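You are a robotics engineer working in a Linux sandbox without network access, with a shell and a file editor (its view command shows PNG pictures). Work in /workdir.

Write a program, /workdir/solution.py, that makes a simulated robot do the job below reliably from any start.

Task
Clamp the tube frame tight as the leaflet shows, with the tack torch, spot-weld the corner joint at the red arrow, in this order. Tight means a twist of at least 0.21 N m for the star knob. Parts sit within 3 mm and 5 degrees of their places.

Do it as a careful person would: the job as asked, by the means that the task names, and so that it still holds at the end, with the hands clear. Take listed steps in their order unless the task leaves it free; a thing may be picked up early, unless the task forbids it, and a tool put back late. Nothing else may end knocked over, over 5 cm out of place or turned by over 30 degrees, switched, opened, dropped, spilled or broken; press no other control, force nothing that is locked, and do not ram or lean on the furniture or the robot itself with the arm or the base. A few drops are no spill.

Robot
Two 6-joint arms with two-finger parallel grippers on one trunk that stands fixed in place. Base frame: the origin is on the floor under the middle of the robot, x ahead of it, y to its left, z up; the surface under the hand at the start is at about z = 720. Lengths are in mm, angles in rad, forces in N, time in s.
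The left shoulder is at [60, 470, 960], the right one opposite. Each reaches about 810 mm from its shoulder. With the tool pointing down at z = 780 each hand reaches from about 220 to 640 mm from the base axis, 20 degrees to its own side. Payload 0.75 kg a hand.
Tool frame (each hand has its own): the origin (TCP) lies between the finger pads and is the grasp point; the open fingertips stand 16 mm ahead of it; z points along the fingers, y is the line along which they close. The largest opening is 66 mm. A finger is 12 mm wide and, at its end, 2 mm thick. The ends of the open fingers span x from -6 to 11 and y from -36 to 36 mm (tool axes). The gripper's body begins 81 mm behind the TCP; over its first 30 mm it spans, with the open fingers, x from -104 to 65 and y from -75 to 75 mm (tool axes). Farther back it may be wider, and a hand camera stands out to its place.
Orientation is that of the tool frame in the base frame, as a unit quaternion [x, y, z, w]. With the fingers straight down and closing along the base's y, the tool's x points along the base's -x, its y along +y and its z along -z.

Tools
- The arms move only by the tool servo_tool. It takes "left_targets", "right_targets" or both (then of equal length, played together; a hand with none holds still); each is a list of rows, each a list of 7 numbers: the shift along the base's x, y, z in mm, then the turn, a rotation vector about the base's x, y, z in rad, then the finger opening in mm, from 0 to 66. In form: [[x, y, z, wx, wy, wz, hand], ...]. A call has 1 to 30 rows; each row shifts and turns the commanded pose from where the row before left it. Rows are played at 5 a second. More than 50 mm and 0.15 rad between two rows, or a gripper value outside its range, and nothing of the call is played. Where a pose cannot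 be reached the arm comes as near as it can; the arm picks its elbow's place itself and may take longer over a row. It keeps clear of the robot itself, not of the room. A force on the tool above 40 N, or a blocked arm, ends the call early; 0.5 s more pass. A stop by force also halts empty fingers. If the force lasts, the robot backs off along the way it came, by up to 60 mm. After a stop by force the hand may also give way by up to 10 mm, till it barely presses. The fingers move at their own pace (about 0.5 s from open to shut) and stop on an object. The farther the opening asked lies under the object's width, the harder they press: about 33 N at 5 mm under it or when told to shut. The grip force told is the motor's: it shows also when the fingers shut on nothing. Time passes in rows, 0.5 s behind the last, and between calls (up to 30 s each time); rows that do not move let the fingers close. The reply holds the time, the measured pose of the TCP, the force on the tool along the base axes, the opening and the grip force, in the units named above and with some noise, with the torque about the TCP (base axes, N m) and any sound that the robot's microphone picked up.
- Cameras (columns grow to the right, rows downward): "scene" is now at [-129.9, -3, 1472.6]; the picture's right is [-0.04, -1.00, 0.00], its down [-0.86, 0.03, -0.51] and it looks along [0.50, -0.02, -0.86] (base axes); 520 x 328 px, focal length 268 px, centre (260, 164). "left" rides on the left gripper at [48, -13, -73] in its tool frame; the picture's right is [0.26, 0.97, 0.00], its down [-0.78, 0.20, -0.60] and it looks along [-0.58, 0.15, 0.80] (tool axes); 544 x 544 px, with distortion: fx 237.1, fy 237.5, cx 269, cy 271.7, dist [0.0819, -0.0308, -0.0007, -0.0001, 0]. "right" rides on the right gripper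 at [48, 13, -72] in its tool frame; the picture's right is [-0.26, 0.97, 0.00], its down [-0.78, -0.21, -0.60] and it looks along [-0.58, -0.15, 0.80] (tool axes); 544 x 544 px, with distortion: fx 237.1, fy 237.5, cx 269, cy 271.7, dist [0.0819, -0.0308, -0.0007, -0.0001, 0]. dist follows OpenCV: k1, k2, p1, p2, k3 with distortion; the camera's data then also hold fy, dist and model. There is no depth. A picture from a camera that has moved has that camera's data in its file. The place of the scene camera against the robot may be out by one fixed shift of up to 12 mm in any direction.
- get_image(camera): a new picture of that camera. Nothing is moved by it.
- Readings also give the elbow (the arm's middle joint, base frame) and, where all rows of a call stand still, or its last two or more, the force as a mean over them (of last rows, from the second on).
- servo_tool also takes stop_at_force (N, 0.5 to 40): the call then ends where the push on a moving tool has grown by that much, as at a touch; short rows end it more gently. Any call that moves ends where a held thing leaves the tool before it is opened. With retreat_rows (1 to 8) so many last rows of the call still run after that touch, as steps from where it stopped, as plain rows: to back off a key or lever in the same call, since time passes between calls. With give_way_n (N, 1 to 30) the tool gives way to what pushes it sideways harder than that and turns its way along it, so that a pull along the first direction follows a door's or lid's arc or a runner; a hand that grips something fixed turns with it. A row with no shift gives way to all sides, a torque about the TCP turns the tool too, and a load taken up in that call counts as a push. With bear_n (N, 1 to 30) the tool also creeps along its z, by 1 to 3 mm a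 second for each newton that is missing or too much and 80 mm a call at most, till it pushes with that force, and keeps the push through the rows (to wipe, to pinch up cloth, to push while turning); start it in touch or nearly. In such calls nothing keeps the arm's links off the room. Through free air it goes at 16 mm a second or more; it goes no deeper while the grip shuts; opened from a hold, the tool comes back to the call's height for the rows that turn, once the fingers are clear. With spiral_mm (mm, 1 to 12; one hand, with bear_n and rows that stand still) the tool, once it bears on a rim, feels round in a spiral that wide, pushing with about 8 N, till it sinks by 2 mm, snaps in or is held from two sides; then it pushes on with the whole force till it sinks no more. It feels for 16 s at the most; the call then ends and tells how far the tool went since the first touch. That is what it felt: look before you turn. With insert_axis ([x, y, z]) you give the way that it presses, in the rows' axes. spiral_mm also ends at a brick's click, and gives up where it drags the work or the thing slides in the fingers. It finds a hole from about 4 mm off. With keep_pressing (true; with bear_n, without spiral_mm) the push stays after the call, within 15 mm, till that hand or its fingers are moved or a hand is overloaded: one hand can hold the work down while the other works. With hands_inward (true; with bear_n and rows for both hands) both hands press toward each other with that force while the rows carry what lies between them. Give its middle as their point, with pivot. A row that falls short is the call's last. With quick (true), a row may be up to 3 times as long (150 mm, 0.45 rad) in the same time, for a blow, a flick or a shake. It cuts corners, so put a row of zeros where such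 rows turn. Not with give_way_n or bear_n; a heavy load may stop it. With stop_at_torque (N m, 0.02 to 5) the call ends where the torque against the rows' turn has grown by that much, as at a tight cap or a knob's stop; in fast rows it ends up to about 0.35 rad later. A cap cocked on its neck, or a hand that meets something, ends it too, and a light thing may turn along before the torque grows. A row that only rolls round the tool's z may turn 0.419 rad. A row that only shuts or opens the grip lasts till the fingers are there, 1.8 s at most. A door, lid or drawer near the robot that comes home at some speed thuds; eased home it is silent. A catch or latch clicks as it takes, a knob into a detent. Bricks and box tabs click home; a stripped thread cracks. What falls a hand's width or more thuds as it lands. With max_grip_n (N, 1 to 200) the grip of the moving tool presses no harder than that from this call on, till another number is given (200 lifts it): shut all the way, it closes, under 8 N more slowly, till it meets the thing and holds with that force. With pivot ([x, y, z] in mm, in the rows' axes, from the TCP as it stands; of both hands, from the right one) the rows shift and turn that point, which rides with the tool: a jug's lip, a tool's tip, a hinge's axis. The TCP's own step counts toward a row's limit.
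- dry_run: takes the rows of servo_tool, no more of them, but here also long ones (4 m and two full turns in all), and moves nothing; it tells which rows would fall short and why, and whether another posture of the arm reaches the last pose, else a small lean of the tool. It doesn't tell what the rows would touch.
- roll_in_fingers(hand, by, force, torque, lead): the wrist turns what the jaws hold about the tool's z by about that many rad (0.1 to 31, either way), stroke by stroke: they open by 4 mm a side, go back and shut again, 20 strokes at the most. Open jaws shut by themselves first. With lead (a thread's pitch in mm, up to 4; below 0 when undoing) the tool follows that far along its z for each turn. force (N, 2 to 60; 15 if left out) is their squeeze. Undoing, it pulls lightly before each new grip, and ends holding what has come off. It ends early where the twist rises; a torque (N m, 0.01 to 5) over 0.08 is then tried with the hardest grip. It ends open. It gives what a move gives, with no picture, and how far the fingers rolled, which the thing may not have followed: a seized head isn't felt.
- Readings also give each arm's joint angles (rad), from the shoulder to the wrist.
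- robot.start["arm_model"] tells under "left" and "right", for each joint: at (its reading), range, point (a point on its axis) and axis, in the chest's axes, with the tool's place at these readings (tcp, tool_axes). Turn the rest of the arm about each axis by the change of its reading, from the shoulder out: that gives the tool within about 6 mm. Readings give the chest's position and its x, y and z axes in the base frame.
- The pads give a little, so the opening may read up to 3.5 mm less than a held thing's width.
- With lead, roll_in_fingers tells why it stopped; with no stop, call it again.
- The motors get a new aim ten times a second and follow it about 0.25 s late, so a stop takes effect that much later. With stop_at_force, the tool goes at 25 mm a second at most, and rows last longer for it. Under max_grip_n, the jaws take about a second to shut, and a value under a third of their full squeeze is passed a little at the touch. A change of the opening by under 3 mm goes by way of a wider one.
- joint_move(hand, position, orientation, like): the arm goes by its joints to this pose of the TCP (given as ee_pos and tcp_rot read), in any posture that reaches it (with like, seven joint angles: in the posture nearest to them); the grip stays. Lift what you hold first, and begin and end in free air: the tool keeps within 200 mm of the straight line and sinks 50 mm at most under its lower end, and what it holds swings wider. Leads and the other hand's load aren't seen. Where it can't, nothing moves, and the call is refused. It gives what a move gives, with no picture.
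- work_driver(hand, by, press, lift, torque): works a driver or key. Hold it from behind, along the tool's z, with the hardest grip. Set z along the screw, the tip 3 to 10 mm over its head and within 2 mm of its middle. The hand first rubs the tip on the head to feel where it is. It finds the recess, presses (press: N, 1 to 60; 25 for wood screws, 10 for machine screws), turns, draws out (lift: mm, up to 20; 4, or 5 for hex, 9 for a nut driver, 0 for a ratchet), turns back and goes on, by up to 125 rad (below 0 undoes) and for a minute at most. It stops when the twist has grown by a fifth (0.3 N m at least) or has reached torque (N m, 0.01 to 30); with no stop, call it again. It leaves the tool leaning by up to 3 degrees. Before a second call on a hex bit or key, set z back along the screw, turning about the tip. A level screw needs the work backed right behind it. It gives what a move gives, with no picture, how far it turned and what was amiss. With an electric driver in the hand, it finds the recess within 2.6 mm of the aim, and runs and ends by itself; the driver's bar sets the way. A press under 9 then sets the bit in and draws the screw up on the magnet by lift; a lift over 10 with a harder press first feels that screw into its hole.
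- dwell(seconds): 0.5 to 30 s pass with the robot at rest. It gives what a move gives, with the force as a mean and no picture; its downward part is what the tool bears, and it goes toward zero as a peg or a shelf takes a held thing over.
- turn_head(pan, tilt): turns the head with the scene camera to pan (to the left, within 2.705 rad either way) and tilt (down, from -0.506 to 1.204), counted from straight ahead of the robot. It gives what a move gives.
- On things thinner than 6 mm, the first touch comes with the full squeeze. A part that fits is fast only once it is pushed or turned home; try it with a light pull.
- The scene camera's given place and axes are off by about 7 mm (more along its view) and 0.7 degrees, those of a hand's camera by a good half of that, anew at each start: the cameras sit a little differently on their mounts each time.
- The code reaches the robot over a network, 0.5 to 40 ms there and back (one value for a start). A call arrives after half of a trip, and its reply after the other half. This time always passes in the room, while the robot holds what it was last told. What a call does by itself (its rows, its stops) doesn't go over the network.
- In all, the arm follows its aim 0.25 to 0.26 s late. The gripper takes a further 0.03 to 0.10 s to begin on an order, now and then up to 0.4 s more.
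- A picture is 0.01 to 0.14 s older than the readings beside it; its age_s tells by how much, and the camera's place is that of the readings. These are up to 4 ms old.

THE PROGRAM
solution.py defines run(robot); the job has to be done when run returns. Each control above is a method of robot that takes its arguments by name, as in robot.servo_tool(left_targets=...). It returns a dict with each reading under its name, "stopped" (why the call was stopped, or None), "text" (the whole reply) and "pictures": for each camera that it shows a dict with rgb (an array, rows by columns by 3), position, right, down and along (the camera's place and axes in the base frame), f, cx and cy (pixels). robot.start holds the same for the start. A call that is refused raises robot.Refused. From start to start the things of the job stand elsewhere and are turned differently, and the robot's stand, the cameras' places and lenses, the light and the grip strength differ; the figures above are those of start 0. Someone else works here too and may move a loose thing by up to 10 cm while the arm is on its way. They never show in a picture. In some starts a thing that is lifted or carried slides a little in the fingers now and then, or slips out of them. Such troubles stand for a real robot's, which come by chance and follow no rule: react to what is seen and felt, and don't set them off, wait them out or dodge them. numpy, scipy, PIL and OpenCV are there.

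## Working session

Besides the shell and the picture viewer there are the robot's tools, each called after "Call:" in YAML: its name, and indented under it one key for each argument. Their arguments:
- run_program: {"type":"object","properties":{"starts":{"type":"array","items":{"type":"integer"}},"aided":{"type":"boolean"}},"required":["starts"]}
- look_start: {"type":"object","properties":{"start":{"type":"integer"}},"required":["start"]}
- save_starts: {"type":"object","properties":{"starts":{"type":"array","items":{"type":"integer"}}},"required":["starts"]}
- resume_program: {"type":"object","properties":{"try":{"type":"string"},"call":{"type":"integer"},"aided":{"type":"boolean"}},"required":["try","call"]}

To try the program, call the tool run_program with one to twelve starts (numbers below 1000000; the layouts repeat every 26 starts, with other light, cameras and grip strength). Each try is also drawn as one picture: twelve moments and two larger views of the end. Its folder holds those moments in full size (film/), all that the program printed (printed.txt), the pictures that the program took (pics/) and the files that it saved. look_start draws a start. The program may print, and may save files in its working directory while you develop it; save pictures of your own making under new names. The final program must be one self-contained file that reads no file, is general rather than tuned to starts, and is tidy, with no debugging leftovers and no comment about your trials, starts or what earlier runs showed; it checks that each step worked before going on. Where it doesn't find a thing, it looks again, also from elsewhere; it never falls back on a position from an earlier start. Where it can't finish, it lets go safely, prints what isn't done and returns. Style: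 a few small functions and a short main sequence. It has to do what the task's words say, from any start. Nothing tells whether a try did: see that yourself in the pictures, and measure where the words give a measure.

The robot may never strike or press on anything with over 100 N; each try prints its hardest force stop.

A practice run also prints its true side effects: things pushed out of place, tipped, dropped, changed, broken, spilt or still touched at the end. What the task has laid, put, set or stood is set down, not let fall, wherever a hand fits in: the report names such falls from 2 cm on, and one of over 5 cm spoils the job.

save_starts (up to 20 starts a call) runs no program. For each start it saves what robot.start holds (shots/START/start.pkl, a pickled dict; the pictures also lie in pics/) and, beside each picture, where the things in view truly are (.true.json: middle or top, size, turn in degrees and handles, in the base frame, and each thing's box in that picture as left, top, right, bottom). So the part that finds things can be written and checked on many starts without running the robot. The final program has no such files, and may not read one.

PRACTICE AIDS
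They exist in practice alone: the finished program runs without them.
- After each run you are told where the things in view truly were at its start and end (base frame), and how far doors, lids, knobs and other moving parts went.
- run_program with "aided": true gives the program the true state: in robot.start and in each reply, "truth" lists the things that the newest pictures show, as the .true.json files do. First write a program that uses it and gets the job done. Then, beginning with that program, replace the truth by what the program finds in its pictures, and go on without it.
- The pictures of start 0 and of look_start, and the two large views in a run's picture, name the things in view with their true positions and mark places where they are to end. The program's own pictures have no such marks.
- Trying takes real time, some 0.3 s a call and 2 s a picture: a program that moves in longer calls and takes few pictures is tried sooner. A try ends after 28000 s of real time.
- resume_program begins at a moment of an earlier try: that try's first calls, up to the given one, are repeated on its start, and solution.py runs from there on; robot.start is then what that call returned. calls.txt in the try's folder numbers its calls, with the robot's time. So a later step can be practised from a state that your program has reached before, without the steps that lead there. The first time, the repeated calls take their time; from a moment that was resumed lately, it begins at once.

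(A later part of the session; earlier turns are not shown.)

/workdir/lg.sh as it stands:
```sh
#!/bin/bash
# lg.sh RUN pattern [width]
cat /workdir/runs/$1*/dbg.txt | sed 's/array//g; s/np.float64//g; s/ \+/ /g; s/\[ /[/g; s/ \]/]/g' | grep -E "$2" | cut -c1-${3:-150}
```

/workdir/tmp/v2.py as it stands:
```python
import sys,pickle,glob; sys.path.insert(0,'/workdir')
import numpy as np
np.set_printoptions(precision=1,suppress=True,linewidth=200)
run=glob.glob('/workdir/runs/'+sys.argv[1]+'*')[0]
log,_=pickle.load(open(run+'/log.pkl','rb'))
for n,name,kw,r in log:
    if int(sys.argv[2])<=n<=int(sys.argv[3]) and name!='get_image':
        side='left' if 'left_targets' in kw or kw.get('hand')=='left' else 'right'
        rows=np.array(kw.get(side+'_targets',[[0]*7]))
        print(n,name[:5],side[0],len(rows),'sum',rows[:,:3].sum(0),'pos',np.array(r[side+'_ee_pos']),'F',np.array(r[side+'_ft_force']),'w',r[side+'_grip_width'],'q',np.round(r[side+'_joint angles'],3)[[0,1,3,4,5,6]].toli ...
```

```bash
cd /workdir && ./lg.sh 052_start53 "^\[(2[1-9][0-9]) .*(LEG|watch|wiggle|in\?)" 130 | head -34; echo; ./lg.sh 052_start63 "^\[(9[0-9]|10[0-5]) " 150; python3 tmp/v2.py 052_start63 100 101 | cut -c1-220;  python3 tmp/v2.py 052_start64 151 153 | cut -c1-220
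```

```text
[221 349s] watch 0.6 (55, 33, 15, 9) [-0.65 -0.48 0.02 -0. 0.18 0.46] T-err [0.35 -0.2 -0.13] yaw 0.5 tilt 0/0.4
[223 353s] watch 0.52 (58, 45, 16, 6) [2.76 -0. 0.29 -0. -4.11 0.01] T-err [-3.06 1.01 -3.43] yaw 2.9 tilt 11/3.7
[225 354s] watch 0.26 (58, 46, 16, 3) [2.05 0. 0.29 -0. -4.24 0.01] T-err [-3.36 0.24 -3.68] yaw 2.8 tilt 11/3.8
[225 354s] watch 0.35 (58, 46, 16, 4) [2.42 0.05 0.33 -0. -4.49 -0.03] T-err [-2.99 0.29 -3.64] yaw 2.7 tilt 11/4.0
[227 361s] wiggle [-0.97 -1.86 7.18 -0.97 -2.36 7.49]
[228 362s] wiggle [-0.63 -1.74 6.92 -0.63 -1.85 7.59]
[229 363s] wiggle [-0.67 -1.5 7.18 -0.67 -1.48 7.89]
[230 365s] wiggle [1.34 -1.81 6.22 1.33 -3.28 7.07]
[231 366s] wiggle [1.85 -1.94 6.38 1.84 -3.49 7.17]
[236 370s] watch 0.32 (57, 18, 0, 0) [-0.09 0. 0.8 -0. -1.44 0.] T-err [-5.62 -0.26 -2.43] yaw 0.6 tilt 7/2.3
[236 370s] watch 0.84 (60, 55, 0, 0) [-0.34 0.12 1.95 0. -9.53 -0.08] T-err [-5.8 -0.13 -1.27] yaw 0.6 tilt 7/5.8
[236 370s] in? [-1.37 -0.61 0.7 -2.19 -1.81 16.86]
[239 374s] watch 0.0 (60, 53, 16, 0) [-0. 0. 0.1 -0. -0.35 -0.] T-err [-6.17 0.15 -0.6] yaw 0.9 tilt 2/0.3
[239 374s] watch 0.92 (60, 55, 16, 14) [2.51 -0.42 2.19 0.01 -1.77 -0.32] T-err [-3.66 -0.28 1.48] yaw 0.6 tilt 2/1.6
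[241 376s] watch 0.93 (60, 56, 16, 14) [0.03 -0. -0.01 0. -0.01 -0.02] T-err [-3.45 -0.73 0.81] yaw 0.2 tilt 4/3.3
[243 383s] wiggle [-1.76 -6.17 8.74 -1.76 -6.31 8.8]
[244 384s] wiggle [-2.27 -1.21 6.35 -2.27 -0.86 6.84]
[245 385s] wiggle [-2.16 -0.83 5.6 -2.17 -0.22 6.44]
[246 386s] wiggle [-0.21 -10.41 18.53 -0.22 -11.45 20.19]
[247 387s] wiggle [4.93 -16.49 36.42 4.87 -16.36 40.62]
[252 392s] watch 0.84 (60, 55, 0, 0) [-0.27 0.01 1.36 -0. -5.92 0.01] T-err [-4.26 -0.78 -0.79] yaw 0.3 tilt 7/6.3
[252 392s] in? [2.31 -1.24 0.59 1.36 -0.51 17.95]
[255 396s] watch 0.61 (60, 55, 16, 7) [2.19 0.01 1.31 -0. -5.4 0.01] T-err [-1.96 -0.99 -1.23] yaw -0.2 tilt 1/0.9
[257 398s] watch 0.61 (60, 56, 16, 7) [2.2 0.01 1.32 -0. -5.46 0.01] T-err [-1.12 -0.56 -1.01] yaw 0.3 tilt 6/4.5
[260 406s] wiggle [4.39 -8.13 38.48 4.29 -8.3 44.03]
[261 407s] wiggle [5.68 -7.55 37.7 5.59 -7.4 43.24]
[262 408s] wiggle [4.81 -1.39 26.67 4.78 -1.41 29.95]
[263 410s] wiggle [1.56 -4.38 28.93 1.53 -3.81 32.24]
[264 411s] wiggle [0.37 -4.97 30.02 0.34 -4.4 33.34]
[269 416s] watch 0.84 (59, 52, 0, 0) [-0.18 0.01 1.09 -0. -4.68 0.] T-err [-3.46 -0.25 -0.13] yaw -0.2 tilt 2/1.5
[269 416s] in? [-3.51 1.73 18.33 -3.52 1.24 17.42]
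[272 420s] watch 0.61 (60, 55, 16, 7) [1.82 0.01 1.2 -0. -4.49 0.01] T-err [-1.77 -0.92 -0.88] yaw 0.8 tilt 2/0.1
[274 422s] watch 0.61 (60, 56, 16, 7) [1.83 0.01 1.14 -0. -4.5 0.01] T-err [-1.53 -0.31 -1.06] yaw 0.1 tilt 5/3.5
[275 426s] wiggle [5.57 -13.65 46.27 5.43 -14.52 52.78]

[90 161s] watch 0.0 (103, 70, 8, 0) [0.01 -0.49 -0.09 -0. -0.59 -0.45] T-err [-1.02 -0.25 0.26] yaw -0.6 tilt 0/0.3
[90 161s] watch 0.0 (103, 79, 8, 0) [0.06 0.02 -1.92 -0. -1.55 -0.7] T-err [-0.97 0.25 -1.57] yaw -0.8 tilt 0/1.3
[92 167s] watch 0.84 (97, 90, 0, 0) [-0. -0.87 -0.06 0. -0.03 -0.44] T-err [-0.39 1.57 1.08] yaw 0.1 tilt 0/0.1
[94 169s] watch 0.84 (98, 92, 0, 0) [-0. 0. -0.07 -0. 0.05 0.] T-err [-0.71 1.05 1.35] yaw -0.2 tilt 1/1.4
[94 169s] steer [-0.86 -1.18 -3.37 -0.87 -2.28 -5.47]
[95 170s] steer [0.89 1.13 0.21 0.88 -0.29 0.89]
[96 174s] wiggle [-0.8 -0.01 5.27 -0.82 -0.1 1.93]
[97 175s] wiggle [-0.81 0.05 6.09 -0.85 0. 1.38]
[98 176s] wiggle [-0.67 0.57 7.05 -0.74 -0.36 0.52]
[99 177s] wiggle [-0.43 -0.63 4.43 -0.43 -0.27 2.92]
[100 178s] wiggle [-0.19 -0.69 4.19 -0.19 -0.34 3.14]
[101 181s] cut short left stopped in row 9 (left hand): the force on the tool passed its limit at 40 N (the readings are from after the stop); the com
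[102 182s] press [6.09 -1.58 7.34 6.01 2.88 13.08]
[103 183s] press [6.14 -1.64 6.9 6.05 2.8 13.1]
[104 184s] press [4.74 -0.88 5.01 4.67 1.7 10.76]
[105 184s] watch 0.84 (103, 99, 0, 0) [-0.01 -0. 0.16 0. -1.78 0.02] T-err [-0.75 1.22 1.59] yaw -0.5 tilt 3/3.0
[105 184s] in? [5.49 -1.04 0.53 5.07 1.76 16.68]
100 servo l 2 sum [-3.1 -0.  -0.1] pos [325.6 -10.8 756.1] F [ 10.8 -15.1  -3.3] w 19.2 q [1.065, 0.944, 1.082, 0.002, 1.105, -0.464] 
101 servo l 9 sum [ 13.2   6.1 -21.1] pos [326.5 -11.  755.9] F [  7.  -14.1   3.3] w 19.2 q [1.061, 0.965, 1.04, 0.012, 1.15, -0.475] stopped in row 9 (left hand): the force on the tool passed its limit at 40 N (the rea
151 servo l 6 sum [  5.2   6.1 -25.5] pos [553.9  64.5 760.1] F [-27.8  18.7   5.5] w 19.2 q [0.607, 1.176, 0.637, 0.29, 1.103, 2.077] 
152 servo l 2 sum [2.8 0.2 0.1] pos [554.5  63.6 759.9] F [-32.   20.1   3.3] w 19.2 q [0.607, 1.194, 0.604, 0.291, 1.127, 2.089] 
153 servo l 8 sum [-9.9 -6.3 25.3] pos [557.7  63.5 762.6] F [ 22.  -14.2   2.5] w 19.2 q [0.606, 1.196, 0.593, 0.286, 1.126, 2.087] stopped in row 2 (left hand): the force on the tool passed its limit at 40 N (the readi
```

```bash
cd /workdir && wc -l src/*.py && cat src/a_geometry.py src/b_vision.py
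```

```text
  114 src/a_geometry.py
  212 src/b_vision.py
  300 src/c_parts.py
  257 src/d_arm.py
  166 src/e_plan.py
  373 src/f_cell.py
   90 src/g_fit.py
  106 src/h_knob.py
  117 src/i_torch.py
   56 src/z_main.py
 1791 total
"""Builds the tube frame in its jig, clamps it and tacks the marked corner.

Lengths are in mm. The world frame is the jig's: its origin is the middle of the
plate's top, x points away from the robot, y to the left and z up. Each arm is
calibrated against the jig's blue blocks through its own hand camera.
"""
import itertools

import cv2
import numpy as np
from scipy.optimize import least_squares
from scipy.spatial.transform import Rotation

BENCH_HEIGHT, TABLE = 720.0, -12.0
DEG = np.pi / 180
DOWN = np.diag([-1.0, 1.0, -1.0, 1.0])


def log(*a):  #DBG
    print(CELL.robot.stamp() if CELL else "", *a, file=LOG, flush=True)  #DBG
CELL, LOG = None, None  #DBG
np.set_printoptions(precision=2, suppress=True, linewidth=200)  #DBG
class Failed(Exception):
    """A step that could not be done."""


class Again(Failed):
    """Something is not as expected: look, and try the step again."""


# ---------------------------------------------------------------- poses

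def shift(x=0.0, y=0.0, z=0.0):
    pose = np.eye(4)
    pose[:3, 3] = x, y, z
    return pose


def twist(v):
    """Pose of a shift v[:3] and a rotation vector v[3:]; also of a stack of them."""
    v = np.array(v, float)
    pose = np.zeros(v.shape[:-1] + (4, 4))
    pose[..., :3, :3] = Rotation.from_rotvec(v[..., 3:]).as_matrix()
    pose[..., :3, 3] = v[..., :3]
    pose[..., 3, 3] = 1
    return pose


def untwist(pose):
    return np.r_[pose[:3, 3], Rotation.from_matrix(pose[:3, :3]).as_rotvec()]


def turn(axis, angle):
    pose, i, j = np.eye(4), (axis + 1) % 3, (axis + 2) % 3
    pose[i, i] = pose[j, j] = np.cos(angle)
    pose[j, i], pose[i, j] = np.sin(angle), -np.sin(angle)
    return pose


def rx(angle):
    return turn(0, angle)


def ry(angle):
    return turn(1, angle)


def rz(angle):
    return turn(2, angle)


def flat(x, y, z, yaw=0.0):
    return shift(x, y, z) @ rz(yaw)


def frame(origin, *axes):
    pose = shift(*origin)
    pose[:3, :3] = Rotation.from_matrix(np.array(axes).T).as_matrix()
    return pose


def apply(pose, points):
    """Points carried by a pose; a stack of poses gives a stack of point sets."""
    moved = np.asarray(points, float) @ np.swapaxes(pose[..., :3, :3], -1, -2)
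    return moved + (pose[:3, 3] if pose.ndim == 2 else pose[:, None, :3, 3])


def yaw_of(pose):
    return np.arctan2(pose[1, 0], pose[0, 0])


def wrap(angle, period=2 * np.pi):
    return (angle + period / 2) % period - period / 2


def circle(count):
    angles = np.arange(count) * 2 * np.pi / count
    return np.stack([np.cos(angles), np.sin(angles)], 1)


def grid(*axes):
    return np.stack(np.meshgrid(*axes, indexing="ij"), -1).reshape(-1, len(axes)).astype(float)


def span(x0, x1, y0, y1, z0, z1):
    """The box between these bounds: its pose and half size."""
    return shift((x0 + x1) / 2, (y0 + y1) / 2, (z0 + z1) / 2), np.array([x1 - x0, y1 - y0, z1 - z0]) / 2


def carried(pose, boxes):
    return [(pose @ inner, half) for inner, half in boxes]


inv, norm = np.linalg.inv, np.linalg.norm


# ---------------------------------------------------------------- pictures

class Picture:
    """A picture with its lens. `read` is the camera's pose as the robot reads it,
    `pose` the best estimate of it in the world, `hidden` what the fingers cover."""

    def __init__(self, data):
        self.rgb = data["rgb"].astype(np.float32)
        self.grey = self.rgb.mean(2)
        self.read = frame(*(data[key] for key in ("position", "right", "down", "along")))
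        self.focal = np.array([data["f"], data.get("fy", data["f"])])
        self.centre = np.array([data["cx"], data["cy"]])
        self.lens = data.get("dist", np.zeros(5))
        self.pose = self.read
        self.hidden = np.zeros(self.grey.shape, np.float32)

    def distort(self, xy):
        k1, k2, p1, p2, k3 = self.lens
        x, y = xy[..., 0], xy[..., 1]
        r2 = np.minimum(x * x + y * y, 3.0)
        gain = 1 + r2 * (k1 + r2 * (k2 + r2 * k3))
        return np.stack([x * gain + 2 * p1 * x * y + p2 * (r2 + 2 * x * x),
                         y * gain + p1 * (r2 + 2 * y * y) + 2 * p2 * x * y], -1)

    def pixels(self, points):
        """Pixels of points given in the camera's frame."""
        xy = np.clip(points[..., :2] / np.maximum(points[..., 2:], 0.1), -4, 4)
        return self.distort(xy) * self.focal + self.centre

    def project(self, points):
        return self.pixels(apply(inv(self.pose), points))

    def rays(self, pixels):
        """World directions in which pixels look."""
        xy = seen = (np.asarray(pixels, float) - self.centre) / self.focal
        for _ in range(10):
            xy = xy + seen - self.distort(xy)
        rays = np.concatenate([xy, np.ones_like(xy[..., :1])], -1) @ self.pose[:3, :3].T
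        return rays / norm(rays, axis=-1, keepdims=True)

    def on_plane(self, pixels, z):
        rays = self.rays(pixels)
        return self.pose[:3, 3] + rays * (z - self.pose[2, 3]) / np.minimum(rays[..., 2:], -1e-3)

    def shows(self, pixels):
        return sample(self.hidden, pixels, outside=1.0) < 0.01

    def blueness(self):
        red, _, blue = cv2.split(cv2.GaussianBlur(self.rgb, (0, 0), 0.6))
        return (blue - red) / (blue + red + 12)


def sample(image, pixels, outside=0.0):
    """Values of an image at any array of pixels."""
    at = np.asarray(pixels, np.float32).reshape(-1, 2)
    padded = np.resize(at, (len(at) // 1000 + 1, 1000, 2)) if len(at) else np.zeros((1, 1, 2), np.float32)
    values = cv2.remap(image, padded, None, cv2.INTER_LINEAR, borderValue=(outside,) * 3)
    return values.reshape(-1, *image.shape[2:])[:len(at)].reshape(np.shape(pixels)[:-1] + image.shape[2:])


def blobs(mask, least):
    """Pixel coordinates of each connected patch of at least that many pixels."""
    count, labels, stats, _ = cv2.connectedComponentsWithStats(mask.astype(np.uint8), connectivity=4)
    return [np.argwhere(labels == i)[:, ::-1] for i in range(1, count) if stats[i, cv2.CC_STAT_AREA] >= least]


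def outline(corners, spacing, margin=1.5):
    """Samples along a level, counter-clockwise polygon: point, direction, outward normal."""
    corners, rows = np.array(corners, float), []
    for a, b in zip(corners, np.roll(corners, -1, 0)):
        length = norm(b - a)
        along = (b - a) / length
        for s in np.linspace(margin, length - margin, max(int(length / spacing) + 1, 8 if length > 18 else 3)):
            rows.append([a + s * along, along, np.cross(along, [0, 0, 1])])
    return np.array(rows)


def rectangle(x0, x1, y0, y1, z):
    return [(x0, y0, z), (x1, y0, z), (x1, y1, z), (x0, y1, z)]


def edge_pixels(pic, view, edges):
    """Pixels and outward pixel normals of edge samples; `view` is their frame seen from the camera."""
    at = pic.pixels(apply(view, edges[:, 0]))
    along = pic.pixels(apply(view, edges[:, 0] + 0.1 * edges[:, 1])) - at
    out = pic.pixels(apply(view, edges[:, 0] + 0.1 * edges[:, 2])) - at
    normal = along[..., ::-1] * [1, -1] / (norm(along, axis=-1, keepdims=True) + 1e-9)
    return at, normal * np.sign((normal * out).sum(-1, keepdims=True))


def find_steps(field, at, normal, reach):
    """Place and height of the field's best rise within `reach` pixels along each normal."""
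    offsets = np.arange(-reach - 1, reach + 1.01, 0.25)
    profile = sample(field, at[:, None] + offsets[:, None] * normal[:, None])
    rise, offsets = profile[:, 6:] - profile[:, :-6], offsets[3:-3]
    best = np.argmax((rise * (1 - 0.4 * (offsets / reach) ** 2))[:, 1:-1], 1) + 1
    near = abs(np.arange(len(offsets)) - best[:, None]) <= 6
    height = (rise * near).max(1)
    weight = np.maximum(rise - 0.6 * height[:, None], 0) * near + 1e-9 * near
    return at + ((weight * offsets).sum(1) / weight.sum(1))[:, None] * normal, height


def solve(errors, x, sigma, scale):
    """Robust least squares with a prior of zero +- sigma; gives the solution and its spread."""
    for _ in range(5):
        error = errors(x)
        slope = np.stack([(errors(x + 0.001 * step) - error) / 0.001 for step in np.diag(sigma)], 1)
        weighted = slope.T / (scale ** 2 + error ** 2) / 4
        spread = inv(weighted @ slope + np.eye(len(x)))
        x = x - sigma * (spread @ (weighted @ error + x / sigma))
    return x, spread * np.outer(sigma, sigma)


def behind(eye, points, boxes):
    """Which points are covered from `eye` by one of the boxes (pose, half size)."""
    covered = np.zeros(len(points), bool)
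    for pose, half in boxes:
        start = apply(inv(pose), eye)
        ray = apply(inv(pose), points) - start + 1e-9
        a, b = (-half - start) / ray, (half - start) / ray
        enter, leave = np.minimum(a, b).max(1), np.maximum(a, b).min(1)
        covered |= (enter < leave) & (leave > 0) & (enter < 1 - 2.5 / norm(ray, axis=1))
    return covered


# ---------------------------------------------------------------- the jig

BLOCK_TOP, BLOCK_WALL, CHAMFER = 7.8, 5.5, 2.3
BLOCKS = [(x0, x1, y - 39.65, y + 39.65)
          for x0, x1 in ((-79.65, -45.35), (-24.65, 24.65), (45.35, 79.65)) for y in (-100, 0, 100)]
BLOCKS += [(*sorted((sx * x0, sx * x1)), *sorted((sy * y0, sy * y1))) for sx in (-1, 1) for sy in (-1, 1)
           for x0, x1, y0, y1 in ((100.35, 113.45, 60.4, 119.6), (60.3, 99.6, 160.35, 173.5))]
BLOCK_CENTRES = np.array([((x0 + x1) / 2, (y0 + y1) / 2, BLOCK_WALL) for x0, x1, y0, y1 in BLOCKS])
BLOCK_AREAS = np.array([(x1 - x0 + 3) * (y1 - y0 + 3) for x0, x1, y0, y1 in BLOCKS])


def block_edges():
    """Samples on the blocks' level edges: point, direction, and the normals of both faces."""
    up, rows = np.array([0, 0, 1.0]), []
    for x0, x1, y0, y1 in BLOCKS:
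        for z, inset, faces in ((0, 0, (-9, 0)), (BLOCK_WALL, 0, (0, 1)), (BLOCK_TOP, CHAMFER, (1, 9))):
            for point, along, out in outline(rectangle(x0 + inset, x1 - inset, y0 + inset, y1 - inset, z), 5, 2.5):
                a, b = (np.sign(k) * up if abs(k) > 1 else out + k * up for k in faces)
                rows.append([point, along, a + b, a, b])
    return np.array(rows)


BLOCK_EDGES = block_edges()


def match_blocks(pic, sigma):
    """Moves the picture's pose so that its blue patches fall on the blocks, if enough of them do."""
    patches = [p for p in blobs(pic.blueness() > 0.12, 12) if pic.shows(p + [[[3, 3]], [[-3, -3]]]).all()]
    shapes = [cv2.minAreaRect(pic.on_plane(p, BLOCK_WALL)[:, :2].astype(np.float32)) for p in patches]
    if len(shapes) < 6:
        return False
    centres, areas = np.array([(*s[0], BLOCK_WALL) for s in shapes]), np.array([np.prod(s[1]) + 1 for s in shapes])
    alike = abs(np.log(areas[:, None] / BLOCK_AREAS)) < 0.75
    pixels = pic.project(centres)

    def pairs(points, limit):
        gaps = np.where(alike, norm(points[:, None] - BLOCK_CENTRES, axis=2), 1e3)
        return gaps.argmin(1), np.maximum(1 - (gaps.min(1) / limit) ** 2, 0)

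    guesses = [shift(*BLOCK_CENTRES[j]) @ rz(yaw) @ shift(*-centres[i])
               for i, j in np.argwhere(alike) for yaw in np.arange(-24, 25, 4) * DEG]
    if not guesses:
        return False
    pic.pose = max(guesses, key=lambda guess: pairs(apply(guess, centres), 24)[1].sum()) @ pic.pose
    for limit in (24, 15, 10):
        block, good = pairs(pic.on_plane(pixels, BLOCK_WALL), limit)
        if (good > 0).sum() < 6:
            return False
        points, targets, start = BLOCK_CENTRES[block[good > 0]], pixels[good > 0], pic.pose
        x, _ = solve(lambda x: (pic.pixels(apply(inv(start @ twist(x)), points)) - targets).ravel(),
                     np.zeros(6), sigma, 1.0)
        pic.pose = start @ twist(x)
    return True


def track_jig(pic, sigma, boxes=(), reaches=(8, 4, 2)):
    """Refines the picture's pose on the blocks' outlines. Gives its spread, or None if they don't fit."""
    start, x, blue = pic.pose, np.zeros(6), pic.blueness()
    if (blue > 0.15).sum() < 100:
        return None
    field = pic.rgb[..., 0] - pic.rgb[..., 2] * np.median((pic.rgb[..., 0] / (pic.rgb[..., 2] + 1))[blue > 0.15])
    eye = start[:3, 3]
    facing = np.einsum("nfk,nk->nf", BLOCK_EDGES[:, 3:], eye - BLOCK_EDGES[:, 0]) > 0
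    edges = BLOCK_EDGES[facing[:, 0] != facing[:, 1]]
    blocks = [(shift(*c[:2], 0), np.array([(x1 - x0) / 2 - 1, (y1 - y0) / 2 - 1, BLOCK_WALL + 1]))
              for c, (x0, x1, y0, y1) in zip(BLOCK_CENTRES, BLOCKS)]
    edges = edges[~behind(eye, edges[:, 0], [*((pose, half + 1) for pose, half in boxes), *blocks])]
    for reach in reaches:
        at, normal = edge_pixels(pic, inv(start @ twist(x)), edges)
        found, height = find_steps(field, at, normal, reach)
        shown = pic.shows(at + 3 * normal) & pic.shows(at - 3 * normal)
        use = shown & (height > 5) & (sample(blue, found - 2 * normal) > 0.1) & (sample(blue, found + 2 * normal) < 0.06)
        if use.sum() < 30:
            return None

        def errors(x):
            return ((pic.pixels(apply(inv(start @ twist(x)), edges[use, 0])) - found[use]) * normal[use]).sum(1)

        x, spread = solve(errors, x, sigma, reach / 6)
    share = (abs(errors(x)) < 0.7).sum() / shown.sum()
    pic.info = (int(shown.sum()), int(use.sum()), round(share, 2), round(float(np.median(abs(errors(x)))), 2))  #DBG
    if share < 0.35:
        return None
    pic.pose = start @ twist(x)
    return spread
```

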